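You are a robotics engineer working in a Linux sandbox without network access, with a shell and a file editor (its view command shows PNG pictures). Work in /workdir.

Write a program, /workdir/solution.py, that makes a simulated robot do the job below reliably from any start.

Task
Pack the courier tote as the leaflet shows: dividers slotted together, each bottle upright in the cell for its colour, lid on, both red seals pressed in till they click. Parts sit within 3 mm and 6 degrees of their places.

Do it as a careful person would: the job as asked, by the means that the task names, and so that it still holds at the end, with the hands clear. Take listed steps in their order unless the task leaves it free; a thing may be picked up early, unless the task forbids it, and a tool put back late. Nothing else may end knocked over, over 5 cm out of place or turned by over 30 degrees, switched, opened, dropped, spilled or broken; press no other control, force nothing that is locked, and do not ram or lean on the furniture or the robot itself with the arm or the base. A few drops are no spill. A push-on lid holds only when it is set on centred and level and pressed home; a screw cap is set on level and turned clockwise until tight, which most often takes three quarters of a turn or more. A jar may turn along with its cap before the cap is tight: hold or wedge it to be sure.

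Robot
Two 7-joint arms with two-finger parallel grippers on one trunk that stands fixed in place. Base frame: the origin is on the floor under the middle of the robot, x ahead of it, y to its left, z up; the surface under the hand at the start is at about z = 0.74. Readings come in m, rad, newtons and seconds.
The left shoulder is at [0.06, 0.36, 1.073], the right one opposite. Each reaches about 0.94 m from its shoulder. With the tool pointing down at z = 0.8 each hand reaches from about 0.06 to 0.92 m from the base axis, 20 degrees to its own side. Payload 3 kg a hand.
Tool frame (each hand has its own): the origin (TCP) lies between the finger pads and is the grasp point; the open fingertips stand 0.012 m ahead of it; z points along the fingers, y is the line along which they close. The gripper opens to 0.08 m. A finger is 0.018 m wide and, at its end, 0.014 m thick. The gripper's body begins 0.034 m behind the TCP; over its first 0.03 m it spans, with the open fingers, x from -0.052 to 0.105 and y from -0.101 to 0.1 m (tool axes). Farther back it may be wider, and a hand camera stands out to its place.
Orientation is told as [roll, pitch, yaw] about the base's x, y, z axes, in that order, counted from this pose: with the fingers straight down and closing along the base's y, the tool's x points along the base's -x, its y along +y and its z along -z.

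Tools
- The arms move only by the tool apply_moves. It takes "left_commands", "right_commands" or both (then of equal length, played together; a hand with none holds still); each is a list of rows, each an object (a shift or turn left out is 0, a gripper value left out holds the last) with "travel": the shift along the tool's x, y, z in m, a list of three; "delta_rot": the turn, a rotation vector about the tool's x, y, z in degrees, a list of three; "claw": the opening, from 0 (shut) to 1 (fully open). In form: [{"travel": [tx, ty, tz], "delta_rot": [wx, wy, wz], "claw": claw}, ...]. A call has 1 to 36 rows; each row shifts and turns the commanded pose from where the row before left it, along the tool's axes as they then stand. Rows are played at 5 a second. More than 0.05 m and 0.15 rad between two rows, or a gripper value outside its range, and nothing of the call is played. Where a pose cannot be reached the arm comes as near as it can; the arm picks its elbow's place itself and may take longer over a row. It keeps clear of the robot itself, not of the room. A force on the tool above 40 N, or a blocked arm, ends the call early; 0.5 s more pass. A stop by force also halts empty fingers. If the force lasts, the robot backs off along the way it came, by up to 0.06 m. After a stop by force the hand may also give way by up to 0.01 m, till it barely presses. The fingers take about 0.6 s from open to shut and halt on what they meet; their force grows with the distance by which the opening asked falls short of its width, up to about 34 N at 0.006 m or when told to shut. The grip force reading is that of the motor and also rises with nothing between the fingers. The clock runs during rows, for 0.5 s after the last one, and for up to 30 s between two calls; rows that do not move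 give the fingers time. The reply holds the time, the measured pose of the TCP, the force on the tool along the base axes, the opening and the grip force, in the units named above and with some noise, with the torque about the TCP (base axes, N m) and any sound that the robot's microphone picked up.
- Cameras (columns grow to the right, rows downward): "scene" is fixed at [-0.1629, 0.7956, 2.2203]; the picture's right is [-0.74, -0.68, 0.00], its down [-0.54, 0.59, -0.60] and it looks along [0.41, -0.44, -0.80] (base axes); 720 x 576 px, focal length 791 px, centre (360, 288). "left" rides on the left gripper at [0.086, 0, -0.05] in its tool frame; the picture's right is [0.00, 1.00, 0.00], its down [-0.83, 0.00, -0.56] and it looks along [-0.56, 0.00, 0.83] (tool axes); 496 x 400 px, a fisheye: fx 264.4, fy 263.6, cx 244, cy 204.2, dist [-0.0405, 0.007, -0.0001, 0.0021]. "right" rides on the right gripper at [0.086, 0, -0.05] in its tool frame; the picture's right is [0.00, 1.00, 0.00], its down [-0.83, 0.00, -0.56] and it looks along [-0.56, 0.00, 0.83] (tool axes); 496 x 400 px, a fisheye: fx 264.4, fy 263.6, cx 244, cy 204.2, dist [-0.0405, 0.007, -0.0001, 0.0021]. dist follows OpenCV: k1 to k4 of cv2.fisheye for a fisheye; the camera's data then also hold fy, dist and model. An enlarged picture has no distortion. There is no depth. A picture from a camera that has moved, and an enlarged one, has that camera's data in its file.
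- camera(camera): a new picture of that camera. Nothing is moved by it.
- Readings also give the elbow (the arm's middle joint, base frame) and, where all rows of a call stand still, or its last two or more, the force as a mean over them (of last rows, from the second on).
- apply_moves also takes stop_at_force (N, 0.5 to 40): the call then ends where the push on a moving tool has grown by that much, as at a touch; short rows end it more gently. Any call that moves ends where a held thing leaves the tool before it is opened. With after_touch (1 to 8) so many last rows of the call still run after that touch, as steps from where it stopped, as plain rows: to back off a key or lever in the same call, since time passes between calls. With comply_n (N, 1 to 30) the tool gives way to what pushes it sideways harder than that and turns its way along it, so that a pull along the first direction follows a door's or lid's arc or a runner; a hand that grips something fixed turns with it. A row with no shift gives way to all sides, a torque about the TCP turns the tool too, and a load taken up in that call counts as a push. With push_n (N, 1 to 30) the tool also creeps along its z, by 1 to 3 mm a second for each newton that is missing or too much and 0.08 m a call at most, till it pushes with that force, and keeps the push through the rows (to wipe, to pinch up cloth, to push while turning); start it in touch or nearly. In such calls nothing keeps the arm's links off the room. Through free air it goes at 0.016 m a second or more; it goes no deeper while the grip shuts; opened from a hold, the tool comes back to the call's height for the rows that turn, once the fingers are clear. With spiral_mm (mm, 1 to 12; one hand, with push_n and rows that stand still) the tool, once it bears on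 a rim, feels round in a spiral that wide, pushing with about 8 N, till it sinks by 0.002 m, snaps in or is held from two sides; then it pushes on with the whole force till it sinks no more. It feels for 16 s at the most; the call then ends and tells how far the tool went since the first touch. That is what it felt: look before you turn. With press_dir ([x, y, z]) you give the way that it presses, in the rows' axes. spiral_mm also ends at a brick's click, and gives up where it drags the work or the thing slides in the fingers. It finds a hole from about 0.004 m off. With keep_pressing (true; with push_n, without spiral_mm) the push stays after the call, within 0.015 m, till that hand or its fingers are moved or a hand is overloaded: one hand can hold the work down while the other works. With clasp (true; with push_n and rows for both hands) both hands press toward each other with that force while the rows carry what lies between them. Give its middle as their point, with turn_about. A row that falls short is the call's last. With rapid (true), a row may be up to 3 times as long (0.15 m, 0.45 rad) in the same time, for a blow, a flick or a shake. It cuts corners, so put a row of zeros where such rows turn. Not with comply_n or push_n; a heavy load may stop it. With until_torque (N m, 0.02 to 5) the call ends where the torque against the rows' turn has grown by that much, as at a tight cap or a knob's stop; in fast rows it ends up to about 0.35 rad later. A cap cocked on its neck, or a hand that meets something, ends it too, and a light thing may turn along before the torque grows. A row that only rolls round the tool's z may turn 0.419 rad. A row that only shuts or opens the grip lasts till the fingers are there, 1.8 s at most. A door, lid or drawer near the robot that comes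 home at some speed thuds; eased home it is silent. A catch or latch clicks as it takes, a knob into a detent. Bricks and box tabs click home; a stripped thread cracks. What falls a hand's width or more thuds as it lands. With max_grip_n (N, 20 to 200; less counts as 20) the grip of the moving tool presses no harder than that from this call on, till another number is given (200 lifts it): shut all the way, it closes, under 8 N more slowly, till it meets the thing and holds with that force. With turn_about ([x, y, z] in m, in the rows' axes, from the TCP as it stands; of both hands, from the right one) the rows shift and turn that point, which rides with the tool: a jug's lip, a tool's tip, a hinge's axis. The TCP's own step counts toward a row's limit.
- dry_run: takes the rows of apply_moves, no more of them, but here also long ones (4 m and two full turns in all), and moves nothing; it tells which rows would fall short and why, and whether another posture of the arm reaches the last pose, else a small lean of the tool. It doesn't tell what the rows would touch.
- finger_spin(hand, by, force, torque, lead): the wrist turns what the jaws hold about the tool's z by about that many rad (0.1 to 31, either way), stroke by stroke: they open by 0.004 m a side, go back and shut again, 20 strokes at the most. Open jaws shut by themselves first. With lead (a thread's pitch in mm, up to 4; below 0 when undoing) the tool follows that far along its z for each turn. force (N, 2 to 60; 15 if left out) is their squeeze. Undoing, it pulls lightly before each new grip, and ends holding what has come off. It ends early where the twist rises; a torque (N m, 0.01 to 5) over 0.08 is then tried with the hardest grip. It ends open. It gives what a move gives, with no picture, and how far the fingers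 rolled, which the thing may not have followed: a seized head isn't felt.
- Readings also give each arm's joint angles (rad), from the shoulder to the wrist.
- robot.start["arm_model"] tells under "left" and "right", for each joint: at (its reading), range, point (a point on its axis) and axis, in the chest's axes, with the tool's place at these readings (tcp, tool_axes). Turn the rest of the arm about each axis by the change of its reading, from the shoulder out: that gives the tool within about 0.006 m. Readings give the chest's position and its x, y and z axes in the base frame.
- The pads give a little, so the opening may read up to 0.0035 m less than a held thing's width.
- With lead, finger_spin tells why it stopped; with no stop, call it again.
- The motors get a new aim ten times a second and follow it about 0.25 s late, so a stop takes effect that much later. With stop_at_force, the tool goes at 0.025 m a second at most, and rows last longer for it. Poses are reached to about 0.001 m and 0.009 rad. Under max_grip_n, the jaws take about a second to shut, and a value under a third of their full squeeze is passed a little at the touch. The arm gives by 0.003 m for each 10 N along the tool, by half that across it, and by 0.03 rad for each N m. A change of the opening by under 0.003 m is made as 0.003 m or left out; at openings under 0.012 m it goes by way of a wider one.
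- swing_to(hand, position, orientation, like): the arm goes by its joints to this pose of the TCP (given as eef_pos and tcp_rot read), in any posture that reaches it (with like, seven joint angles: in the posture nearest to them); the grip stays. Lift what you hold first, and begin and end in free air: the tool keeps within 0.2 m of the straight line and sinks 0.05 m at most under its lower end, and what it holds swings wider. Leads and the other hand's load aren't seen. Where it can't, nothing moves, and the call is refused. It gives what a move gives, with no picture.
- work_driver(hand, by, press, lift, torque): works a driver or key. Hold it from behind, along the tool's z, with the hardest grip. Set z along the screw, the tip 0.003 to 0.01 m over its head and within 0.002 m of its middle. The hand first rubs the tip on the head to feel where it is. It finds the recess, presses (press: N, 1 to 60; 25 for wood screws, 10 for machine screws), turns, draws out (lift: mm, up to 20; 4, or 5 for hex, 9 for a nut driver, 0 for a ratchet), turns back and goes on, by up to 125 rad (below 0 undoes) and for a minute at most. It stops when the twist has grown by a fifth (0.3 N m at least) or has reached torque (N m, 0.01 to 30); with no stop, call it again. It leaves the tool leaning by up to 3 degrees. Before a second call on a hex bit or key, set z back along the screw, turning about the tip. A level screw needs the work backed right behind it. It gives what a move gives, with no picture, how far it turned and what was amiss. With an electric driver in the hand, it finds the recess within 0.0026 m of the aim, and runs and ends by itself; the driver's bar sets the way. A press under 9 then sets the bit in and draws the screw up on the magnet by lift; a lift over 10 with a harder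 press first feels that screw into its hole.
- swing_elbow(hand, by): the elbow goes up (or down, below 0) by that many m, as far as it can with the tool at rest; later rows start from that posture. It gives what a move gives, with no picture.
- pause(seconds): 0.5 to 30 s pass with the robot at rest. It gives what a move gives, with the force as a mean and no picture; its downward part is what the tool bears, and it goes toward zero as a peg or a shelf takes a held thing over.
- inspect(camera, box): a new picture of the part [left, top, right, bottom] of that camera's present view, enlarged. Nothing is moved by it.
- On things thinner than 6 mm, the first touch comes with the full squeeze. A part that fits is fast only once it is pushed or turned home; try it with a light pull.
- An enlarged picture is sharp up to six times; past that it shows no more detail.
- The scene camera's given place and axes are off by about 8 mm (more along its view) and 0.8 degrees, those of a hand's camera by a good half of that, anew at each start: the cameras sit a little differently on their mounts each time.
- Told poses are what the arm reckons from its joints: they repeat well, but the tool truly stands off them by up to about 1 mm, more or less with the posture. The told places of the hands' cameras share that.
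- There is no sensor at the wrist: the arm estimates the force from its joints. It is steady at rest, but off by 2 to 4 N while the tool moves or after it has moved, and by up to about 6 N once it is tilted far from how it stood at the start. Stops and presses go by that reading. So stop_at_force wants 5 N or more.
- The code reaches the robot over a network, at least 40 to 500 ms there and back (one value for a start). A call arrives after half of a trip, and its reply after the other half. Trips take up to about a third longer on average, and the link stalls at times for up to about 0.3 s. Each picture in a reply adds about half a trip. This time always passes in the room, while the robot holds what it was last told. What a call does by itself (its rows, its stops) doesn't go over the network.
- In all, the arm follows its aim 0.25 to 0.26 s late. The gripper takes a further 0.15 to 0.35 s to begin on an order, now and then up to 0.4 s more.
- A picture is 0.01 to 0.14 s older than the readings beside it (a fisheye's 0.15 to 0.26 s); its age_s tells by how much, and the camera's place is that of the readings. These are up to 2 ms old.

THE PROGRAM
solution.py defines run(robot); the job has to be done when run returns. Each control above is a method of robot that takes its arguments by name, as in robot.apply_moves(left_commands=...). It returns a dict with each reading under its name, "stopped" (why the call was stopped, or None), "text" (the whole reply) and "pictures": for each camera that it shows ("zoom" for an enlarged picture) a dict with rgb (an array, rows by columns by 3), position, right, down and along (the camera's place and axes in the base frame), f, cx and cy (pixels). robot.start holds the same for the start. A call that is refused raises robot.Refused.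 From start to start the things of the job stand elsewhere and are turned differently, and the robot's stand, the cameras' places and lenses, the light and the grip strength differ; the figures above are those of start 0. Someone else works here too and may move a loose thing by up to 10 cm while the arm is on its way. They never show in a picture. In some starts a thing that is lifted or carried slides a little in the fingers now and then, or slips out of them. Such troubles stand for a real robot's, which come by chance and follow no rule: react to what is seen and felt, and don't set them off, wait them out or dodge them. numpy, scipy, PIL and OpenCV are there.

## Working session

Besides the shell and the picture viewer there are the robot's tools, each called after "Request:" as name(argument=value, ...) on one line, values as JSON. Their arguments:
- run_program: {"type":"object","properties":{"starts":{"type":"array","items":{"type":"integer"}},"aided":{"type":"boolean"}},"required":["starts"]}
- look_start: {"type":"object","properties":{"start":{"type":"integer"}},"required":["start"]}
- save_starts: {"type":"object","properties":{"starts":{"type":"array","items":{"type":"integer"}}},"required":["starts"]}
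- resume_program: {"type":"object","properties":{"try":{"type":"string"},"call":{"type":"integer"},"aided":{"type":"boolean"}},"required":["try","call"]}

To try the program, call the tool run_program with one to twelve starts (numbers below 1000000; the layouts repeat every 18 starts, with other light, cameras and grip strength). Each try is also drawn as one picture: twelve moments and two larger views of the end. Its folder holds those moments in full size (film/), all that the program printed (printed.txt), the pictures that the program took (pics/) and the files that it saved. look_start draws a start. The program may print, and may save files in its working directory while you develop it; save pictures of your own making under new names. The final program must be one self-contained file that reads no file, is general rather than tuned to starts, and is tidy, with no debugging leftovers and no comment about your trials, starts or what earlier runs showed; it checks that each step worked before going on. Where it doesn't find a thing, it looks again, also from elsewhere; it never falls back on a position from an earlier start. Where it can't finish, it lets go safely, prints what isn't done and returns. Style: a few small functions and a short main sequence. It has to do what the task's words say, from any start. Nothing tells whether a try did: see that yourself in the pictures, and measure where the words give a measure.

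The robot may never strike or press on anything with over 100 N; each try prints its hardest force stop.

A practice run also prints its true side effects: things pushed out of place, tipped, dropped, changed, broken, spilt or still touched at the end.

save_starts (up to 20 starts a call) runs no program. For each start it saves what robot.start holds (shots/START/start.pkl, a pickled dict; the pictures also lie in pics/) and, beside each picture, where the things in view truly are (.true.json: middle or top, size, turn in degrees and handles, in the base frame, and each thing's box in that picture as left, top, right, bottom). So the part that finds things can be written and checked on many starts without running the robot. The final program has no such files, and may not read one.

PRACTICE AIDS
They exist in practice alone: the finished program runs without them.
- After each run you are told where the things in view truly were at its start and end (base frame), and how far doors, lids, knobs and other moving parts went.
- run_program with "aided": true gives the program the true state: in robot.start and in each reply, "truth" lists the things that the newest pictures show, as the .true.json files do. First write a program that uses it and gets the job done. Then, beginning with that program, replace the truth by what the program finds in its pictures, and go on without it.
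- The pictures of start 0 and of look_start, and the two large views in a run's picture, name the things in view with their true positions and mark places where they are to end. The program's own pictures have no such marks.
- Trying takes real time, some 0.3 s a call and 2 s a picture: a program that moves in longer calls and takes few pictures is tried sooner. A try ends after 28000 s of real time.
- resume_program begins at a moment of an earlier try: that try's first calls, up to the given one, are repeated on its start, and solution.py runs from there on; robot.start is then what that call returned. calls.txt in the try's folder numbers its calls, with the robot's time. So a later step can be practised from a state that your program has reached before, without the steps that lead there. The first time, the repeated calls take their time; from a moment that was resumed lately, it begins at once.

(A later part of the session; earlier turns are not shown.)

Request:
resume_program(try="015_start36", call=683, aided=true)

```text
start 36: the program ran to its end; ended at 2337 s after 793 calls; force stops 0; side effects: none; picture: runs/020_start36/film.png
truly, at the start (base frame, m): courier tote middle [0.504, 0.058, 0.789], turned 124.0 degrees; long divider middle [0.7, 0.357, 0.775], turned -91.0 degrees; short divider middle [0.568, 0.359, 0.775], turned -91.0 degrees; short divider middle [0.612, 0.359, 0.775], turned -91.0 degrees; short divider middle [0.656, 0.358, 0.775], turned -91.0 degrees; green bottle middle [0.761, -0.162, 0.783], turned -43.0 degrees; green bottle middle [0.687, -0.119, 0.783], turned 79.0 degrees; orange bottle middle [0.46, -0.136, 0.783], turned 110.0 degrees; orange bottle middle [0.611, -0.15, 0.783], turned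 118.0 degrees; purple bottle middle [0.537, -0.293, 0.783], turned 177.0 degrees; purple bottle middle [0.681, -0.051, 0.783], turned 117.0 degrees; pink bottle middle [0.645, -0.224, 0.783], turned 145.0 degrees; pink bottle middle [0.538, -0.195, 0.783], turned 147.0 degrees; tote lid middle [0.755, 0.12, 0.753], turned -90.0 degrees; red seal middle [0.742, 0.415, 0.748], turned -89.0 degrees; red seal middle [0.482, 0.365, 0.748], turned 134.0 degrees
truly, at the end (base frame, m): courier tote middle [0.493, 0.113, 0.789], turned 125.0 degrees; tote lid middle [0.493, 0.114, 0.845], turned -55.0 degrees; red seal middle [0.428, 0.206, 0.84], turned 52.0 degrees; red seal middle [0.558, 0.021, 0.839], turned 95.0 degrees; guide spool middle [0.56, -0.71, 0.766], turned -90.0 degrees; unwinder base middle [0.61, -0.55, 0.795], turned -90.0 degrees; green bush middle [0.55, -0.39, 0.746], turned -90.0 degrees; narrow label roll middle [0.67, -0.73, 0.76], turned -90.0 degrees; red brake ring middle [0.73, -0.6, 0.745], turned -90.0 degrees; slotted block middle [0.633, 0.338, 0.753], turned -91.0 degrees
Starting this step over: the seal is not where it was.
Starting this step over: test drop.
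Starting this step over: test drop.
Starting this step over: test drop.
Starting this step over: test drop.
Starting this step over: test drop.
Starting this step over: no hand can bring the seal to its place.
The tote is packed and sealed.
sim 2337 s, cpu 112 s, 793 calls, 309 views
```

```bash
cd /workdir; grep -E "dropped|stock|NOTE|pulled|shoved|SHORT|plan " runs/020_start36/trace.txt | cut -c1-200
```

```text
1197.5 stock [('rack', [0.633, 0.338, 0.753], 1.05), ('seal', [0.325, -0.602, 0.748], 0.88)]
1211.0 plan right seal score 3.10 [317.1, -601.7, 756.4] y-2.9 p30.0 r0.0 -> [413.1, -178.9, 756.4] y45.0 p30.0 r0.0
1254.9 plan left seal score 4.10 [410.6, -181.4, 756.4] y-135.0 p42.0 r0.0 -> [572.4, -30.5, 859.0] y-130.7 p-48.0 r0.0
1275.7 NOTE the seal is not where it was
1347.7 stock [('rack', [0.633, 0.338, 0.753], 1.01), ('seal', [0.336, -0.227, 0.748], 0.92)]
1362.2 plan left seal score 4.14 [330.0, -229.9, 753.5] y-142.1 p0.0 r0.0 -> [700.0, 108.0, 753.5] y45.0 p0.0 r0.0
1409.9 plan left seal score 3.62 [701.4, 109.4, 756.4] y45.0 p42.0 r0.0 -> [572.3, -30.8, 859.0] y-130.7 p-48.0 r0.0
1452.3 ##### dropped -60 25 0.03
1452.3 NOTE test drop
1529.2 stock [('rack', [0.633, 0.338, 0.753], 0.97), ('seal', [0.567, 0.035, 0.849], 0.94)]
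1548.9 plan left seal score 4.02 [560.3, 29.9, 857.4] y-141.1 p42.0 r0.0 -> [572.4, -30.5, 859.0] y-130.7 p-48.0 r0.0
1582.8 ##### dropped 0 66 0.05
1582.8 NOTE test drop
1656.8 stock [('rack', [0.633, 0.339, 0.753], 0.99), ('seal', [0.385, 0.004, 0.748], 0.95)]
1670.2 plan left seal score 3.36 [393.3, 4.2, 755.7] y14.6 p-18.0 r0.0 -> [412.0, -179.1, 755.7] y-90.0 p-18.0 r0.0
1710.1 plan left seal score 3.51 [412.0, -182.0, 756.4] y-90.0 p42.0 r0.0 -> [572.6, -30.6, 859.0] y-130.7 p-48.0 r0.0
1743.8 ##### dropped -100 -25 0.02
1743.8 NOTE test drop
1814.3 stock [('rack', [0.633, 0.338, 0.753], 0.95), ('seal', [0.559, -0.183, 0.748], 0.91)]
1836.9 plan left seal score 3.89 [559.5, -173.0, 753.5] y-111.4 p0.0 r0.0 -> [412.0, -132.0, 753.5] y-60.0 p0.0 r0.0
1879.7 plan right seal score 4.00 [410.6, -130.6, 756.4] y135.0 p42.0 r0.0 -> [569.8, -44.9, 859.0] y109.3 p-48.0 r0.0
1919.8 ##### dropped -20 -12 0.04
1919.8 NOTE test drop
1995.4 stock [('rack', [0.633, 0.338, 0.753], 1.0), ('seal', [0.663, 0.023, 0.748], 0.93)]
2009.9 plan left seal score 2.26 [654.8, 23.4, 755.7] y-160.0 p-18.0 r0.0 -> [412.2, -179.1, 755.7] y-105.0 p-18.0 r0.0
2050.4 plan left seal score 3.40 [410.6, -181.4, 756.4] y-135.0 p42.0 r0.0 -> [572.6, -30.6, 859.0] y-130.7 p-48.0 r0.0
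2085.1 ##### dropped -135 0 0.05
2085.1 NOTE test drop
2156.1 stock [('rack', [0.633, 0.338, 0.753], 1.08), ('seal', [0.568, -0.078, 0.748], 0.96)]
2184.6 pulled [-0.01041889  0.05908847  0.        ] [-0.00996841  0.05869107  0.        ] 0.0137 [0.5, -2.7, 0.2]
2185.9 NOTE no hand can bring the seal to its place
2255.8 stock [('rack', [0.633, 0.338, 0.753], 0.99), ('seal', [0.569, -0.078, 0.748], 0.96)]
2269.1 plan left seal score 4.28 [567.6, -87.7, 756.4] y-111.9 p42.0 r0.0 -> [562.1, 27.6, 859.0] y-130.7 p-48.0 r0.0
```

```bash
cd /workdir && cat cells.py; python3 cells.py 015; grep "=====" runs/015_start55/trace.txt; grep -h off_centre runs/015*/trace.txt | python3 -c "
import sys,re,numpy as np
v=np.array([[float(x) for x in re.findall(r'-?\d+\.\d*',l.split('off_centre')[1])][:2] for l in sys.stdin]); d=np.hypot(*v.T); print(len(d),np.percentile(d,[50,75,90,95,100]),(d>2).sum())"
```

```text
from off import *
allv=[]
for d in sorted(glob.glob('/workdir/runs/%s_start*'%sys.argv[1]),key=lambda s:int(s.split('start')[1])):
    L=rawlog(d.split('/')[-1]); best=None
    for e in L:
        tote=[x for x in e['truth'] if 'courier' in x['name']]
        if not tote: continue
        b=[x for x in e['truth'] if 'bottle' in x['name'] and abs(x['centre'][2]-0.787)<0.002 and np.linalg.norm(np.subtract(x['centre'],tote[0]['centre']))<0.1]
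        dv=[x for x in e['truth'] if 'divider' in x['name'] and np.linalg.norm(np.subtract(x['centre'],tote[0]['centre']))<0.07]
        if best is None or len(b)>=len(best[1]): best=(tote[0],b,dv)
    t,b,dv=best; 
    inv=np.linalg.inv(frame(t['centre'],t['yaw'])); o=[]
    for x in b:
        p=apply(inv,x['centre'])[:2]*1000; c=(np.floor(p/50)+.5)*50; o.append('%s%s(%.1f,%.1f)'%('*' if np.linalg.norm(p-c)>2.2 else '',x['name'][:2],*(p-c))); allv.append(np.linalg.norm(p-c))
    print(d.split('/')[-1],' '.join(o))
print(len(allv),np.percentile(allv,[50,75,90,97,100]).round(1))
015_start20 gr(0.8,0.4) gr(1.2,-0.3) or(1.2,-1.1) or(-0.1,-0.9) pu(-0.1,-0.1) pu(0.1,-0.9) pi(1.1,-0.6) pi(0.9,-0.4)
015_start24 gr(1.5,-0.7) gr(0.4,-1.3) or(0.6,0.4) or(-0.6,-0.4) pu(-0.6,-0.5) pu(-0.5,-1.4) pi(-0.4,-1.3) pi(0.4,-0.7)
015_start30 gr(0.2,0.1) gr(-0.2,-1.0) or(1.7,0.4) or(0.2,0.7) pu(0.6,0.8) pu(0.4,-0.7) pi(-0.4,0.1) pi(0.4,-0.1)
015_start36 gr(0.0,0.4) gr(0.5,0.4) or(0.2,0.7) or(0.4,0.1) pu(0.7,-0.2) pu(-0.7,0.2) pi(0.5,-1.3) pi(0.3,0.7)
015_start37 gr(-0.5,-0.1) gr(1.5,-0.1) or(0.7,-0.2) or(1.2,-0.3) pu(1.0,0.0) pu(0.7,-1.5) pi(0.2,-0.6) pi(0.3,-1.6)
015_start40 gr(-0.2,0.5) gr(0.2,-0.5) or(0.5,-0.5) or(1.1,-1.0) pu(-0.1,-0.8) pu(-0.3,1.7) pi(1.1,0.2) pi(-0.7,-1.1)
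015_start44 gr(0.0,-0.0) gr(0.9,0.3) or(-0.3,0.3) or(-0.9,0.3) pu(-0.6,0.0) pu(-0.3,-0.3) pi(0.6,0.0) pi(0.9,-1.6)
015_start51 gr(0.4,1.7) gr(-0.4,0.3) or(1.6,0.5) or(-0.6,0.5) pu(0.5,0.6) pu(-0.5,-0.6) pi(-0.5,0.7) pi(0.5,-0.7)
015_start52 gr(0.3,1.7) gr(0.5,0.4) or(0.8,0.9) or(1.1,0.4) pu(1.2,0.0) pu(0.6,1.2) pi(0.6,0.0) pi(1.4,0.2)
015_start53 gr(1.3,-0.9) gr(-0.2,-0.1) or(-0.3,0.3) or(0.2,0.7) pu(-1.4,0.7) pu(0.3,1.3) pi(0.4,0.9) pi(-0.4,-0.9)
015_start54 gr(0.0,0.4) gr(0.8,-0.9) or(0.5,-0.7) or(1.2,-0.5) pu(-0.1,0.4) pu(0.1,-0.4) pi(1.1,-0.5) pi(0.3,0.7)
015_start55 gr(1.1,-0.7) gr(0.1,1.4) *or(1.4,-1.7) or(1.0,-1.0) pu(0.2,-0.3) pu(1.5,-1.2) pi(0.2,0.1) pi(-0.2,-0.1)
96 [0.8 1.3 1.6 1.8 2.2]
  91.4 ===== call 58 pack_divider (66, 0)
 145.8 ===== call 86 pack_divider (22, -50)
 198.1 ===== call 114 pack_divider (-22, 0)
 250.5 ===== call 142 pack_divider (-66, 50)
 306.1 ===== call 171 pack_bottle ()
 352.6 ===== call 201 pack_bottle ()
 398.2 ===== call 231 pack_bottle ()
 443.8 ===== call 261 pack_bottle ()
 494.4 ===== call 291 pack_bottle ()
 544.3 ===== call 321 pack_bottle ()
 590.6 ===== call 351 pack_bottle ()
 645.6 ===== call 382 pack_bottle ()
 694.0 ===== call 412 close_lid ()
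 757.6 ===== call 445 press_seal (113,)
 827.1 ===== call 485 press_seal (-113,)
104 [0.85440037 1.22472459 1.69111242 2.19180048 2.64764046] 9
```

```bash
cd /workdir && cat mk.sh && wc -l src/* dev.py 2>/dev/null; ls; ls runs | tail -20
```

```text
cd /workdir; cat src/a_model.py src/b_vision.py src/c_arm.py src/d_bench.py src/e_steps.py src/dev.py > solution.py; python3 -m py_compile solution.py
  145 src/a_model.py
  258 src/b_vision.py
  212 src/c_arm.py
  319 src/d_bench.py
   56 src/dev.py
  417 src/e_steps.py
   17 src/p_survey.py
 1424 total
__pycache__
a.txt
b.txt
cells.py
g1.py
g2.py
g3.py
geo.py
hg.py
lib0.py
mk.sh
mkres.py
mont.py
movers.py
notes.py
off.py
pics
runs
scan.py
sheet.py
shots
show.py
solution.py
src
start0
t1.py
t10.py
t11.py
t12.py
t13.py
t14.py
t15.py
t16.py
t17.py
t18.py
t19.py
t2.py
t20.py
t21.py
t22.py
t23.py
t24.py
t25.py
t26.py
t27.py
t28.py
t29.py
t3.py
t30.py
t31.py
t32.py
t33.py
t34.py
t35.py
t36.py
t4.py
t5.py
t6.py
t7.py
t8.py
t9.py
t_detect.py
v
x_seal.py
014_start49
014_start50
014_start51
015_start20
015_start24
015_start30
015_start36
015_start37
015_start40
015_start44
015_start51
015_start52
015_start53
015_start54
015_start55
016_start40
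017_start40
018_start36
019_start36
020_start36
```

```bash
cd /workdir && cat src/a_model.py src/b_vision.py
```

```text
"""Packs the courier tote: dividers, bottles, lid and seals, guided by the hand cameras."""
from contextlib import suppress
from dataclasses import dataclass, field, replace
from functools import lru_cache
from itertools import islice, product

import cv2
import numpy as np
from scipy.ndimage import correlate1d, map_coordinates, minimum_filter1d
from scipy.optimize import least_squares
from scipy.spatial import ConvexHull
from scipy.spatial.transform import Rotation

# ------------------------------------------------------------------ geometry

MM = 0.001
TABLE = 0.74
CRUISE = TABLE + 0.21
WORK_AREA = ((0.22, 1.04), (-0.66, 0.70))
DOWN = np.diag([-1.0, 1.0, -1.0, 1.0])


def frame(at=(0, 0, 0), yaw=0.0, pitch=0.0, roll=0.0):
    pose = np.eye(4)
    pose[:3, :3] = Rotation.from_euler("xyz", [roll, pitch, yaw], degrees=True).as_matrix()
    pose[:3, 3] = at
    return pose


def nudge(six):
    pose = np.eye(4)
    pose[:3, :3] = Rotation.from_rotvec(six[3:]).as_matrix()
    pose[:3, 3] = six[:3]
    return pose


def apply(pose, points):
    return np.asarray(points, float) @ pose[:3, :3].T + pose[:3, 3]


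def heading(vector):
    return np.degrees(np.arctan2(vector[1], vector[0]))


def wrap(angle):
    return (angle + 180) % 360 - 180


def mm(*values):
    return np.array(values, float) * MM


def box(x, y, z):
    """Corners of a box, from its (low, high) limits in mm."""
    return np.array(list(product(x, y, z)), float) * MM


def turned(*rings, sides=32):
    """Vertices of a solid of revolution about z, from (radius, height) pairs in mm."""
    angle = np.linspace(0, 2 * np.pi, sides, endpoint=False)
    return np.vstack([np.c_[r * np.cos(angle), r * np.sin(angle), np.full(sides, z)]
                      for r, z in rings]) * MM


# ------------------------------------------------------------------ the parts

@dataclass(eq=False)
class Shape:
    """A part as convex pieces, with what is needed to find it from above."""
    name: str
    colour: str
    pieces: list                # those that show its colour
    solid: list = None          # those that the hand has to keep off, if they differ
    screens: list = ()          # pieces of another colour that may hide some of it
    heights: tuple = ()         # mm over the table at which its plan shows its colour
    plan: list = None           # the pieces that make up this plan, if not all
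    symmetry: int = 360         # degrees after which it looks the same; 0 if round
    grid: float = 4 * MM
    rest: np.ndarray = field(default_factory=frame)


ON_TABLE = (30 * MM, 30 * MM, 0, 0, 0, 0.3)
UNTURNED = (10 * MM, 10 * MM, 10 * MM, 0, 0, 0)
ASKEW = (30 * MM, 30 * MM, 15 * MM, 0.3, 0.3, 0.3)


@dataclass(eq=False)
class Thing:
    shape: Shape
    pose: np.ndarray
    seen: float = 0.0           # share of its outline that the pictures confirm
    spread: tuple = ON_TABLE    # how far a fit may shift it along and turn it about the base's axes

    @property
    def at(self):
        return self.pose[:3, 3]

    @property
    def yaw(self):
        return heading((self.pose @ np.linalg.inv(self.shape.rest))[:3, 0])

    @property
    def middle(self):
        corners = self.corners()
        return (corners.min(0) + corners.max(0)) / 2

    def corners(self):
        return apply(self.pose, np.vstack(self.shape.pieces))


RIM, FLOOR, PITCH, HOLE_X = 98, 4, 50, 113
TABS = [box((101 * end, 124 * end), (-14.8, 14.8), (RIM - 5, RIM)) for end in (1, -1)]
WALLS = ([box((-101, 101), (48.5 * side, 51 * side), (0, RIM)) for side in (1, -1)]
         + [box((98.5 * end, 101 * end), (-51, 51), (0, RIM)) for end in (1, -1)])
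TOTE = Shape("tote", "blue", [box((-101, 101), (-51, 51), (0, RIM))] + TABS, WALLS + TABS,
             heights=(3, RIM), plan=[0], symmetry=180)
LID_LIP, LID_TOP, HANDLE_TOP = 6, 9, 27
LID = Shape("lid", "light", [box((-124, 124), (-51, 51), (LID_LIP + 1, LID_TOP)),
                             box((-35, 35), (-7, 7), (LID_TOP, HANDLE_TOP))],
            heights=(LID_TOP,), symmetry=180)
RACK_SLOTS, RACK_FLOOR, DIVIDER_HEIGHT = (66, 22, -22, -66), 5, 60
RACK = Shape("rack", "dark", [box((-88.5, 88.5), (-55, 55), (0, 20)), box((-88.5, 29.5), (-95.5, -55), (0, 26))],
             screens=[box((slot - 3, slot + 3), (-half, half), (RACK_FLOOR, RACK_FLOOR + DIVIDER_HEIGHT))
                      for slot, half in zip(RACK_SLOTS, (98, 48, 48, 48))], heights=(12,))
LONG_DIVIDER = Shape("long divider", "wood", [box((-97, 97), (-1.5, 1.5), (0, DIVIDER_HEIGHT))], symmetry=180)
SHORT_DIVIDER = Shape("short divider", "wood", [box((-47, 47), (-1.5, 1.5), (0, DIVIDER_HEIGHT))], symmetry=180)
BOTTLE_HEIGHT = 87
BOTTLE_PIECES = [turned((19, 40), (19, 56), (9, 68)), turned((11, 69), (11, 86), (10, BOTTLE_HEIGHT))]
BACK_ROW = ("pink", "purple", "orange", "green")    # from the left; the front row is its reverse
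CELLS = [(colour, frame(mm((1.5 - k) * PITCH, y, FLOOR)))
         for y, row in ((-PITCH / 2, BACK_ROW), (PITCH / 2, BACK_ROW[::-1])) for k, colour in enumerate(row)]
BOTTLES = {colour: Shape(colour + " bottle", colour, BOTTLE_PIECES, heights=(50, 68, 86), plan=[1],
                         symmetry=0, grid=2 * MM) for colour in BACK_ROW}
CAPS = {colour: replace(bottle, colour="lit " + colour, pieces=[turned((10.65, BOTTLE_HEIGHT))], plan=None,
                        heights=(FLOOR + BOTTLE_HEIGHT,), rest=frame(mm(0, 0, FLOOR)))
        for colour, bottle in BOTTLES.items()}      # all that shows well of a bottle in the tote
FALLEN = {colour: replace(bottle, pieces=BOTTLE_PIECES + [turned((18, 0), (19, 1), (19, 11))],
                          screens=[turned((19, 12), (19, 39))], solid=[turned((19, 0), (19, 56), (11, BOTTLE_HEIGHT))],
                          heights=(19,), plan=None, symmetry=360, rest=frame(mm(44, 0, 19), pitch=-90))
          for colour, bottle in BOTTLES.items()}
SEAL_TIP = 28
SEAL = Shape("seal", "red", [turned((8, -8), (8, 8)), turned((2.5, -8), (2.5, -23), (0.9, -SEAL_TIP))],
             heights=(8,), grid=1.5 * MM, rest=frame(mm(0, 0, 8), pitch=-90))
UPENDED = replace(SEAL, heights=(16,), plan=[0], symmetry=0, rest=frame(mm(0, 0, 8), pitch=180))

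# ------------------------------------------------------------------ pictures

# log(R/G) and log(B/G) of each colour, counted from those of the table's wood
TINTS = [("wood", 0, 0), ("grey", -0.17, 0.3), ("grey", -0.33, 0.45), ("blue", -0.7, 1.0), ("blue", -0.22, 0.64),
         ("red", 0.85, 0.15), ("green", -0.9, -0.22), ("orange", 0.38, -0.58), ("purple", 0.23, 1.08),
         ("purple", 0.1, 0.76), ("pink", 0.3, 0.53)]
SHEEN = {"orange": "wood", "red": "pink"}       # what a colour may look like where it mirrors the light


def hand_pieces(opening):
    """The hand as boxes in the tool frame: fingers first, then body, camera and wrist."""
    gap = opening / MM / 2
    fingers = [box(x, (side * (gap + a), side * (gap + b)), z) for side in (1, -1)
               for x, (a, b), z in [((-9, 9), (0, 14.5), (-8, 12)), ((-10, 10), (8, 20), (-14, -8)),
                                    ((-10.5, 10.5), (11, 26), (-36, -14))]]
    return fingers + [box((-23, 23), (-103, 103), (-70, -34)), box((-30, 30), (-105, 105), (-125, -70)),
                      box((-53, -23), (-50, 50), (-85, -44)), box((-45, 45), (-45, 90), (-200, -110)),
                      box((30, 112), (-15, 15), (-100, -47))]


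class View:
    """A hand camera's picture, with its colours sorted and its lens model."""

    def __init__(self, picture, arm):
        self.lens, self.arm = picture, arm
        self.told = np.eye(4)
        axes = np.array([picture["right"], picture["down"], picture["along"]]).T
        self.told[:3, :3], self.told[:3, 3] = Rotation.from_matrix(axes).as_matrix(), picture["position"]
        self.tool = arm.tool()
        rgb = picture["rgb"].astype(np.float32)
        self.linear = (rgb / 255) ** 2.2
        soft = cv2.GaussianBlur(rgb, (0, 0), 0.8) + 4
        self.tint = np.log(soft[..., [0, 2]] / soft[..., 1:2])
        self.level = soft.max(2)
        self.hidden = np.zeros(self.level.shape, np.uint8)
        self.hide(self.tool, hand_pieces(arm.opening())[:6])
        if arm.wood is None:
            arm.wood = np.median(self.tint[self._woodlike()], axis=0)
        self.kind = np.argmin([((self.tint - arm.wood - np.float32(t[1:])) ** 2).sum(2) for t in TINTS], axis=0)

    def _woodlike(self):
        red, blue = self.tint[..., 0], self.tint[..., 1]
        return (red > 0) & (red < 0.45) & (blue < -0.13) & (blue > -0.75) & (self.level > 40)

    def _tinted(self, colour):
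        return np.array([tint[0] == colour for tint in TINTS])[self.kind]

    def hide(self, pose, pieces):
        """Marks what lies behind those pieces as not to be seen."""
        for piece in pieces:
            hull = cv2.convexHull(np.int32(np.clip(self.project(apply(pose, piece)), -9000, 9000)))
            cv2.fillConvexPoly(self.hidden, hull, 1)
        self.masks = {}

    def local(self, points, mount=None):
        camera = self.told @ nudge(self.arm.mount if mount is None else mount)
        return (points - camera[:3, 3]) @ camera[:3, :3]

    def project(self, points, mount=None):
        local, lens = self.local(points, mount), self.lens
        if "dist" in lens:
            radius = np.hypot(local[..., 0], local[..., 1]) + 1e-9
            angle = np.arctan2(radius, local[..., 2])
            scale = angle * np.polyval([*lens["dist"][::-1], 1], np.minimum(angle, 1.4) ** 2) / radius
        else:
            scale = 1 / np.maximum(local[..., 2], 1e-3)
        focal = [lens["f"], lens.get("fy", lens["f"])]
        return local[..., :2] * scale[..., None] * focal + [lens["cx"] - 0.5, lens["cy"] - 0.5]

    def mask(self, colour):
        """1 where the picture has that colour, 0 where it has another, NaN where the hand hides it."""
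        how, _, plain = colour.rpartition(" ")
        if how == "glossy":
            return np.maximum(self.mask(plain), self.mask(SHEEN.get(plain, plain)))
        if how == "lit":
            level = self.level * self.mask("glossy " + plain)
            brightest = cv2.dilate(np.nan_to_num(level), np.ones((int(self.lens["f"] / 20) | 1,) * 2))
            return np.clip((level / (brightest + 1) - 0.74) / 0.14, 0, 1)
        if colour not in self.masks:
            wood = self.level[self._tinted("wood")]
            level = self.level / (np.median(wood) if wood.size > 2000 else 120)
            shade = {"light": level > 0.5, "dark": level < 1.0, "blue": level < 0.5}.get(colour, False)
            found = self._tinted(colour) | self._tinted("grey") & shade
            self.masks[colour] = np.where(self.hidden, np.nan, found).astype(np.float32)
        return self.masks[colour]

    def sample(self, image, points):
        u, v = np.moveaxis(np.float32(self.project(points)), -1, 0)
        return cv2.remap(image, u, v, cv2.INTER_LINEAR, borderValue=np.nan)


# ------------------------------------------------------------------ fitting outlines

def outline(view, thing):
    """Points along the thing's silhouette (its own frame), their pixels and outward normals."""
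    flats = [view.local(apply(thing.pose, piece)) for piece in [*thing.shape.pieces, *thing.shape.screens]]
    flats = [np.float32(1000 * p[:, :2] / np.maximum(p[:, 2:], 5 * MM)) for p in flats]
    hulls = [cv2.convexHull(flat, returnPoints=False)[:, 0] for flat in flats]
    points, tangents = [], []
    for k, (piece, hull) in enumerate(zip(thing.shape.pieces, hulls)):
        others = [flats[j][hulls[j]] for j in range(len(hulls)) if j != k]
        loop = piece[np.r_[hull, hull[0]]]
        lengths = np.linalg.norm(np.diff(view.project(apply(thing.pose, loop)), axis=0), axis=1)
        count = int(np.clip(lengths.sum() / 5, 32, 300))
        marks = np.interp((np.arange(count) + 0.5) / count * lengths.sum(), np.r_[0, lengths.cumsum()], range(len(loop)))
        edges = np.minimum(marks.astype(int), len(hull) - 1)
        sides = np.diff(loop, axis=0)[edges]
        along = loop[edges] + (marks - edges)[:, None] * sides
        for point, side, (x, y, z) in zip(along, sides, view.local(apply(thing.pose, along))):
            if z > 5 * MM and all(cv2.pointPolygonTest(other, (1000 * x / z, 1000 * y / z), True)
                                  < -2000 / view.lens["f"] for other in others):
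                points.append(point)
                tangents.append(side)
    points, tangents = np.reshape(points, (-1, 3)), np.reshape(tangents, (-1, 3))
    pixels = view.project(apply(thing.pose, points))
    step = view.project(apply(thing.pose, points + 1e-3 * tangents)) - pixels
    step /= np.linalg.norm(step, axis=1, keepdims=True) + 1e-12
    return points, pixels, np.c_[step[:, 1], -step[:, 0]]


def profiles(image, pixels, normals, offsets, **how):
    at = pixels[:, None] + offsets[..., None] * normals[:, None]
    return map_coordinates(image, [at[..., 1], at[..., 0]], order=1, **how)


def find_edges(view, mask, pixels, normals, reach):
    """How far along each normal the colour ends, to a fraction of a pixel, and where it does."""
    offsets = np.arange(-reach - 3, reach + 3.1, 0.5)
    inside = profiles(mask, pixels, normals, offsets[None], cval=np.nan)
    drop = np.nan_to_num(correlate1d(inside, np.r_[np.ones(4), 0, 0, 0, -np.ones(4)] / 4))[:, 6:-6]
    offsets = offsets[6:-6]
    best = (correlate1d(drop, [0.25, 0.5, 0.25]) - 0.25 * np.abs(offsets) / reach).argmax(1)
    shift, window = offsets[best], np.arange(-3, 3.1, 0.25)
    for _ in range(2):
        colour = np.stack([profiles(view.linear[..., c], pixels, normals, shift[:, None] + window,
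                                    mode="nearest") for c in range(3)], axis=-1)
        outer = colour[:, -3:].mean(1, keepdims=True)
        contrast = colour[:, :3].mean(1, keepdims=True) - outer
        share = ((colour - outer) * contrast).sum(2) / ((contrast ** 2).sum(2) + 1e-12)
        shift = shift + np.clip(4.25 * (np.clip(share[:, 4:-4], -0.2, 1.2).mean(1) - 0.5), -1.5, 1.5)
    return shift, drop[np.arange(len(best)), best] > 0.65


def match_edges(view, thing, reach):
    """Pairs the outline with the picture's edges, up to reach (m) away; tells what share of it fits."""
    points, pixels, normals = outline(view, thing)
    mask = view.mask(thing.shape.colour)
    scale = view.lens["f"] / max(np.linalg.norm(view.local(thing.middle)), 0.05)
    shift, found = find_edges(view, mask, pixels, normals, np.clip(round(reach * scale), 2, 60))
    close = found & (np.abs(shift) < max(1.3, 0.47 * reach * scale))
    shown = np.isfinite(profiles(mask, pixels, normals, np.array([[-3, 3]]), cval=np.nan)).all(1)
    targets = pixels + shift[:, None] * normals
    return ((view, points[found], targets[found], normals[found]),
            close.sum() / max(shown.sum(), 0.6 * len(points), 1))


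SURE = 0.5                      # share of its outline from which a thing counts as seen
MOUNT_ERROR = np.array([5 * MM] * 3 + [0.008] * 3)


def fit(thing, views, reach=10 * MM, calibrate=False):
    """Moves the thing until its outline lies on the edges in the views.

    With calibrate, the place of the views' camera on its hand is found as well.
    """
    about = frame(thing.middle)
    start, arm = np.linalg.inv(about) @ thing.pose, views[0].arm
    spread = np.r_[thing.spread, MOUNT_ERROR * calibrate]
    if thing.shape.symmetry == 0:
        spread[5] = 0
    free = spread > 0
    value = np.r_[np.zeros(6), arm.mount][free] / spread[free]

    def unpack(value):
        full = np.zeros(12)
        full[free] = value * spread[free]
        return about @ nudge(full[:6]) @ start, full[6:] if calibrate else None

    def misses(value, matches):
        pose, mount = unpack(value)
        return np.concatenate([((view.project(apply(pose, points), mount) - targets) * normals).sum(1)
                               for view, points, targets, normals in matches] + [0.5 * value])

    for share, softness in ((1, 4.0), (0.6, 2.0), (0.3, 1.0), (0.12, 0.5)):
        matches = [match_edges(view, thing, reach * share)[0] for view in views]
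        value = least_squares(misses, value, args=(matches,), loss="cauchy", f_scale=softness,
                              max_nfev=30).x
        thing.pose, mount = unpack(value)
        if calibrate:
            arm.mount = mount
    thing.seen = np.mean(sorted(match_edges(view, thing, 1.5 * MM)[1] for view in views)[-2:])
    return thing


# ------------------------------------------------------------------ finding things

def template(shape, yaw):
    """Weights that reward the shape's colour inside its plan and punish it just outside."""
    pose = frame(yaw=yaw) @ shape.rest
    plan = [apply(pose, shape.pieces[k])[:, :2] / shape.grid for k in shape.plan or range(len(shape.pieces))]
    half = int(np.abs(np.vstack(plan)).max()) + 6
    inside = np.zeros((2 * half + 1,) * 2, np.uint8)
    for points in plan:
        cv2.fillConvexPoly(inside, cv2.convexHull(np.int32((points + half) * 16)), 1, shift=4)
    ring = cv2.dilate(inside, np.ones((9, 9))) - cv2.dilate(inside, np.ones((3, 3)))
    return np.float32(inside / inside.sum() - ring / ring.sum())


def plan_of(view, shape, lift=0):
    """A grid over the table, and where on it the view shows the shape's colour at the shape's heights."""
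    x, y = np.meshgrid(*[np.arange(low, high, shape.grid) for low, high in WORK_AREA])
    mask = view.mask(shape.colour)
    layers = [view.sample(mask, np.dstack([x, y, np.full(x.shape, TABLE + (lift + h) * MM)]))
              for h in shape.heights]
    return x, y, np.nan_to_num(np.min(layers, axis=0))


def spots(view, shape):
    """The places of all patches of the shape's colour."""
    x, y, plan = plan_of(view, shape)
    count, labels = cv2.connectedComponents(np.uint8(plan > 0.5))
    return [np.array([x[labels == k].mean(), y[labels == k].mean(), TABLE + shape.heights[0] * MM])
            for k in range(1, count) if (labels == k).sum() > 8]


def guesses(view, shape, count, lift):
    """Rough poses at which the view shows the shape's plan in its colour, best first."""
    x, y, plan = plan_of(view, shape, lift)
    left, top, width, height = cv2.boundingRect(np.uint8(plan > 0.5))
    x, y, plan = (grid[max(top - 9, 0):top + height + 9, max(left - 9, 0):left + width + 9] for grid in (x, y, plan))
    yaws = np.arange(0, shape.symmetry or 1, 4 if shape.grid > 3 * MM else 15)
    scores = np.array([cv2.filter2D(plan, -1, template(shape, yaw), borderType=cv2.BORDER_CONSTANT)
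                       for yaw in yaws])
    best, apart = scores.max(0), np.ptp(np.vstack(shape.pieces), axis=0)[:2].max() * 0.6
    for _ in range(count):
        cell = np.unravel_index(best.argmax(), best.shape)
        if best[cell] < 0.3:
            return
        at = (x[cell], y[cell], TABLE + lift * MM)
        yield Thing(shape, frame(at, yaws[scores[:, cell[0], cell[1]].argmax()]) @ shape.rest)
        best[np.hypot(x - at[0], y - at[1]) < max(apart, 0.02)] = 0


def distinct(things, apart):
    kept = []
    for thing in sorted(things, key=lambda t: -t.seen):
        if all(np.linalg.norm((thing.middle - other.middle)[:2]) > apart for other in kept):
            kept.append(thing)
    return kept


def detect(views, shape, count=1, lift=0, spread=ON_TABLE):
    """The things of that shape, about lift mm over the table, whose outline the views confirm; best seen first."""
    found = [fit(replace(guess, spread=spread), [view]) for view in views
             for guess in guesses(view, shape, count + 1, lift)]
    found = [fit(thing, views, 4 * MM) for thing in distinct(found, 0.015)[:count + 3]]
    return distinct([thing for thing in found if thing.seen > SURE], 0.03)[:count]
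```

```bash
cd /workdir && cat src/c_arm.py src/dev.py
```

```text
# ------------------------------------------------------------------ the arms

class Trouble(Exception):
    """A step did not go as planned."""


@dataclass
class Pose:
    """Where a TCP is. At yaw 0 the camera is on the robot's side; a positive pitch raises it."""
    at: np.ndarray
    yaw: float = 0.0
    pitch: float = 0.0
    roll: float = 0.0

    @staticmethod
    def of(tool):
        roll, pitch, yaw = Rotation.from_matrix((tool @ DOWN)[:3, :3]).as_euler("xyz", degrees=True)
        return Pose(tool[:3, 3].copy(), yaw, pitch, roll)

    def tool(self):
        return frame(self.at, self.yaw, self.pitch, self.roll) @ DOWN

    def up(self, by):
        return Pose(self.at + np.array([0, 0, by]), self.yaw, self.pitch, self.roll)

    def at_least(self, height):
        return self.up(max(0.0, height - self.at[2]))

    def numbers(self):
        return np.r_[self.at, self.yaw, self.pitch, self.roll]


def rows_through(poses, step, turn=8.0):
    """Rows that lead along straight lines from the first pose through the others."""
    rows, last = [], poses[0].tool()
    for a, b in zip(poses, poses[1:]):
        change = b.numbers() - a.numbers()
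        count = np.ceil(max(np.linalg.norm(change[:3]) / step, np.linalg.norm(change[3:]) / turn))
        for share in np.arange(1, count + 1) / max(count, 1):
            numbers = a.numbers() + share * change
            tool = Pose(numbers[:3], *numbers[3:]).tool()
            delta, last = np.linalg.inv(last) @ tool, tool
            rows.append({"travel": delta[:3, 3].tolist(),
                         "delta_rot": Rotation.from_matrix(delta[:3, :3]).as_rotvec(degrees=True).tolist()})
    return rows


def via_cruise(start, goal):
    return [start.at_least(CRUISE), goal.at_least(CRUISE), goal]


class Arm:
    CAMERA = mm(86, 0, -50)
    UPPER_ARM, FOREARM, STRETCH, YAW_RANGE = 0.327, 0.393, (0.22, 0.714), 148

    def __init__(self, robot, name):
        self.robot, self.name, self.reading = robot, name, robot.start
        self.side = 1 if name == "left" else -1
        self.shoulder = np.add(robot.start["arm_model"][name]["point"][0], robot.start["chest position"])
        self.mount, self.wood = np.zeros(6), None
        self.other, self.parked, self.still = None, False, True

    def read(self, what):
        return self.reading[f"{self.name}_{what}"]

    def opening(self):
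        return self.read("gripper_width")

    def pose(self):
        roll, pitch, yaw = np.degrees(self.read("tcp_rot"))
        return self.unwound(Pose(np.array(self.read("eef_pos")), yaw, pitch, roll))

    def tool(self):
        return self.pose().tool()

    def wrist(self, pose):
        """The wrist's centre at that pose, the two ends of its housing and a point of the forearm."""
        along = pose.tool()[:3, 2]
        flange = pose.at - 0.207 * along
        inward = np.cross(along, np.cross(self.shoulder - flange, along))
        inward /= np.linalg.norm(inward)
        centre, across = flange + 0.088 * inward, 0.075 * np.cross(along, inward)
        return np.array([centre, centre + across, centre - across, centre + 0.12 * (self.shoulder - centre)])

    def stretch(self, pose):
        return np.linalg.norm(self.wrist(pose)[0] - self.shoulder)

    def bend(self, pose):
        """The sine of the angle by which the hand is bent down from the forearm's line, with the elbow up."""
        span = self.wrist(pose)[0] - self.shoulder
        length = np.linalg.norm(span)
        corner = (length ** 2 + self.FOREARM ** 2 - self.UPPER_ARM ** 2) / (2 * length * self.FOREARM)
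        slope = np.degrees(np.arccos(min(corner, 1.0)) - np.arcsin(span[2] / length)) + 12
        return -pose.tool()[:3, 2] @ frame(yaw=heading(span), pitch=slope)[:3, 2]

    def middle_yaw(self, at):
        """The yaw at which the last joint is half way between its stops."""
        return heading(at - self.shoulder) - 45 * self.side

    def unwound(self, pose):
        middle = self.middle_yaw(pose.at)
        return Pose(pose.at, middle + wrap(pose.yaw - middle), pose.pitch, pose.roll)

    def reaches(self, pose):
        return (self.STRETCH[0] < self.stretch(pose) < self.STRETCH[1] and self.bend(pose) > -0.4
                and abs(pose.yaw - self.middle_yaw(pose.at)) < self.YAW_RANGE
                and np.linalg.norm((self.wrist(pose)[0] - self.other.shoulder)[:2]) > 0.25)

    def strain(self, pose):
        """Grows as the pose nears the bounds of what the arm can do."""
        stretch, twist = self.stretch(pose), abs(pose.yaw - self.middle_yaw(pose.at))
        return (max(0.0, stretch - 0.66, 0.36 - stretch) / 0.05 + max(0.0, twist - 60) / 200
                + max(0.0, 0.15 - self.bend(pose)) * 1.5)

    def wound_up(self):
        return (np.abs(self.read("joint angles")[0:5:2]) > (1.9, 1.9, 2.3)).any()

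    def can_follow(self, poses):
        self.other.park()
        rows = rows_through([self.pose()] + poses, 0.4, 40)
        try:
            text = self.robot.dry_run(**{f"{self.name}_commands": rows or [{}]})["text"]
        except self.robot.Refused:
            return False
        return "would fall short" not in text

    def play(self, rows, **options):
        """Plays the rows; tells whether something stopped them."""
        self.parked = self.still = False
        for first in range(0, len(rows), 36):
            self.reading = self.robot.apply_moves(**{f"{self.name}_commands": rows[first:first + 36]},
                                                  **options)
            if "left the tool" in (self.reading["stopped"] or ""):
                raise Trouble("the part slipped out of the fingers")
            if self.reading["stopped"]:
                return True
        return False

    def move(self, *poses, step=45 * MM, opening=None, **options):
        """Moves through the poses; tells whether something stopped it."""
        rows = rows_through([self.pose(), *poses], step) + [{}]
        if opening is not None:
            rows[0] = dict(rows[0], claw=min(1.0, opening / 0.08))
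        return self.play(rows, **options)

    def feel(self, goal, force=7.0, step=5 * MM):
        """Moves toward the goal until it touches something; tells whether it did."""
        touched = self.move(goal, step=step, stop_at_force=force)
        if "out of reach" in self.reading["text"] and np.linalg.norm(self.pose().at - goal.at) > 2 * MM:
            raise Trouble(f"the {self.name} arm fell short")
        return touched

    def swing(self, goal):
        """Goes to the goal by the joints, into a posture like the one that the arm began in."""
        self.parked = self.still = False
        self.reading = self.robot.swing_to(hand=self.name, position=goal.at.tolist(),
                                           orientation=np.radians([goal.roll, goal.pitch, wrap(goal.yaw)]).tolist(),
                                           like=self.robot.start[f"{self.name}_joint angles"])
        note('swung', self.name, self.read("joint angles"))

    def misses(self, goal):
        return np.linalg.norm(self.pose().at - goal.at) > 0.02

    def travel(self, goal):
        """Goes to the goal over everything that stands on the table; starts afresh if it falls short."""
        self.other.park()
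        stopped = self.move(*via_cruise(self.pose(), goal))
        note('joints', self.name, np.round(self.read("joint angles"), 1).tolist())
        if not stopped and self.misses(goal):
            self.park()
            self.swing(goal.at_least(TABLE + 0.27))
            stopped = self.move(goal)
        if stopped or self.misses(goal):
            raise Trouble(f"the {self.name} arm did not get to its place")

    def park(self):
        aside = Pose(np.array([0.40, 0.6 * self.side, TABLE + 0.3]))
        if not self.parked and not self.move(*via_cruise(self.pose(), aside)) and self.wound_up():
            self.swing(aside)
        self.parked = True

    def grip(self, opening):
        self.play([{"claw": min(1.0, opening / 0.08)}])

    def look(self, points=None, margin=15 * MM):
        """A picture of everything, or an enlarged one of those points."""
        if not self.still:
            self.reading, self.still = self.robot.pause(seconds=0.6), True
        if points is None:
            return View(self.robot.camera(camera=self.name)["pictures"][self.name], self)
        local = apply(np.linalg.inv(self.tool() @ frame(self.CAMERA, 90) @ frame(roll=-34.2)), points)
        radius = np.hypot(local[:, 0], local[:, 1]) + 1e-9
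        lens = self.robot.start["pictures"][self.name]
        pixels = local[:, :2] * (0.98 * lens["f"] * np.arctan2(radius, local[:, 2]) / radius)[:, None]
        pad = lens["f"] * margin / np.linalg.norm(local, axis=1).min()
        size = np.array(lens["rgb"].shape[1::-1])
        low = np.clip(pixels.min(0) + [lens["cx"], lens["cy"]] - pad, 0, size - 40)
        high = np.clip(pixels.max(0) + [lens["cx"], lens["cy"]] + pad, low + 40, size)
        reply = self.robot.inspect(camera=self.name, box=[*map(float, low), *map(float, high)])
        return View(reply["pictures"]["zoom"], self)

    def viewpoint(self, target, yaw, height, pitch=0.0, off_axis=10):
        """A pose from which the camera, that high over the target, sees it so many degrees above its axis."""
        leans = sorted(range(-40, 41, 5), key=lambda lean: abs(lean - pitch))
        for way, lean in product(yaw + np.array([0, 30, -30, 60, -60, 90, -90]), leans):
            ahead = height * np.tan(np.radians(34 - off_axis - lean))
            camera = apply(frame(target, way), [-ahead, 0, height])
            pose = self.unwound(Pose(camera - apply(frame(yaw=way, pitch=lean) @ DOWN, self.CAMERA), way, lean))
            if self.reaches(pose) and 0.26 < self.stretch(pose) < 0.69 and self.bend(pose) > 0.1:
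                return pose
        return None


# ---- development only
import pickle as _pk, time as _tm, re as _re
_LOG = []; _TR = open('trace.txt', 'w'); _S = dict(t=0, truth=[], n=0, tag='survey')
def _w(*a): print('%6.1f' % _S['t'], *a, file=_TR, flush=True)
def _r(v, k=1000, d=1): return np.round(np.asarray(v, float) * k, d).tolist()
def _p(p): return '%s y%.1f p%.1f r%.1f' % (_r(p.at), p.yaw, p.pitch, p.roll)
_vinit = View.__init__
def _vlog(self, picture, arm):
    _vinit(self, picture, arm)
    self.n = len(_LOG)
    _LOG.append(dict(pic=dict(picture, rgb=cv2.imencode('.png', picture['rgb'])[1]), hand=arm.name, tool=arm.tool(), opening=arm.opening(), mount=arm.mount.copy(), wood=arm.wood, t=_S['t'], tag=_S['tag'], truth=_S['truth']))
View.__init__ = _vlog
def _near(at, name=None):
    c = [t for t in _S['truth'] if name is None or name in t['name']]
    if not c: return ''
    t = min(c, key=lambda t: np.linalg.norm(np.subtract(t['centre'], at)))
    return 'TRUE %s %s yaw %s tilt %s z %s' % (t['name'], _r(t['centre'], d=0), t.get('yaw'), t.get('tilt'), t.get('foot_top_z'))
def note(kind, *a):
    if kind == 'step': _S['tag'] = '%s%s' % a; _w('===== call', _S['n'], *a)
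    elif kind == 'measure': _w('measure #%d' % (len(_LOG) - 1), a[0].shape.name, _r(a[1].at), 'yaw %.2f' % a[1].yaw, 'moved', _r(a[1].at - a[0].at), '%.2f' % wrap(a[1].yaw - a[0].yaw), 'seen %.2f' % a[1].seen, _near(a[1].at, a[0].shape.name))
    elif kind == 'plan': _w('plan', a[0].arm.name, a[0].thing.shape.name, 'score %.2f' % a[0].score, _p(a[1]), '->', _p(a[2]))
    elif kind in ('gripped', 'lifted', 'brought', 'released'):
        plan = a[0]; arm = plan.arm
        th = plan.thing; v = arm.look(); part = arm.tool() @ np.linalg.inv(plan.hold.tool)
        c = Thing(th.shape, part).corners(); mid = (c.min(0) + c.max(0)) / 2
        _w(kind, '#%d' % v.n, _p(arm.pose()), 'w %.1f' % (arm.opening() * 1000), 'expect', _r(mid), 'top %.1f' % (c[:, 2].max() * 1000), _near(mid, th.shape.name))
    elif kind in ('lowered', 'pressed'): _w(kind, 'off', _r(a[0].pose().at - a[1].at), _r(a[0].pose().numbers()[3:] - a[1].numbers()[3:], 1, 2), 'F', _r(a[0].read('wrist_force'), 1))
    elif kind == 'trouble':
        for arm in a[0].arms: arm.look()
        b = a[0]; pack = lambda t: (next((k + (':' + c if c else '') for k, v in globals().items() for c, s in (v.items() if isinstance(v, dict) and k.isupper() else [('', v)]) if s is t.shape), None), t.pose, t.seen, t.spread is ASKEW)
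        if b.tote: _pk.dump(([pack(t) for t in [b.tote] + b.loose], [pack(t) for t in b.seats], b.room, b.back, b.slots), open('bench%d.pkl' % _S['t'], 'wb'))
    else: _w(kind, *a)
class _Spy:
    def __init__(s, robot): s.robot = robot; s.start = robot.start; s.Refused = robot.Refused
    def __getattr__(s, name):
        def call(**k):
            r = getattr(s.robot, name)(**k); _S['n'] += 1
            _S['t'] = r.get('time_s', _S['t'])
            if r.get('truth') and r.get('pictures'): _S['truth'] = r['truth']['things'] if isinstance(r['truth'], dict) else r['truth']
            snd = [l for l in r['text'].split('\n') if _re.search('sound|hear|click|thud|micro', l)]
            if r.get('stopped') or snd: _w('  call %d' % _S['n'], name, 'stopped:', str(r.get('stopped'))[:110], snd)
            for key in r:
                if 'out of reach' in key: _w('  call %d' % _S['n'], 'SHORT', key[:5], str(r[key])[:110], r.get(key.split()[0] + '_joint angles'))
            if name == 'dry_run' and 'would fall short' in r['text']: _w('  dry', r['text'][:150])
            for h in ('left', 'right'):
                if h + '_joint angles' in r: _S[h] = r[h + '_joint angles']
            return r
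        return call
_run = run
def run(robot):
    t0 = _tm.process_time()
    try:
        _run(_Spy(robot))
    finally:
        _pk.dump(_LOG, open('log.pkl', 'wb')); print('sim %.0f s, cpu %.0f s, %d calls, %d views' % (_S['t'], _tm.process_time() - t0, _S['n'], len(_LOG)))
```

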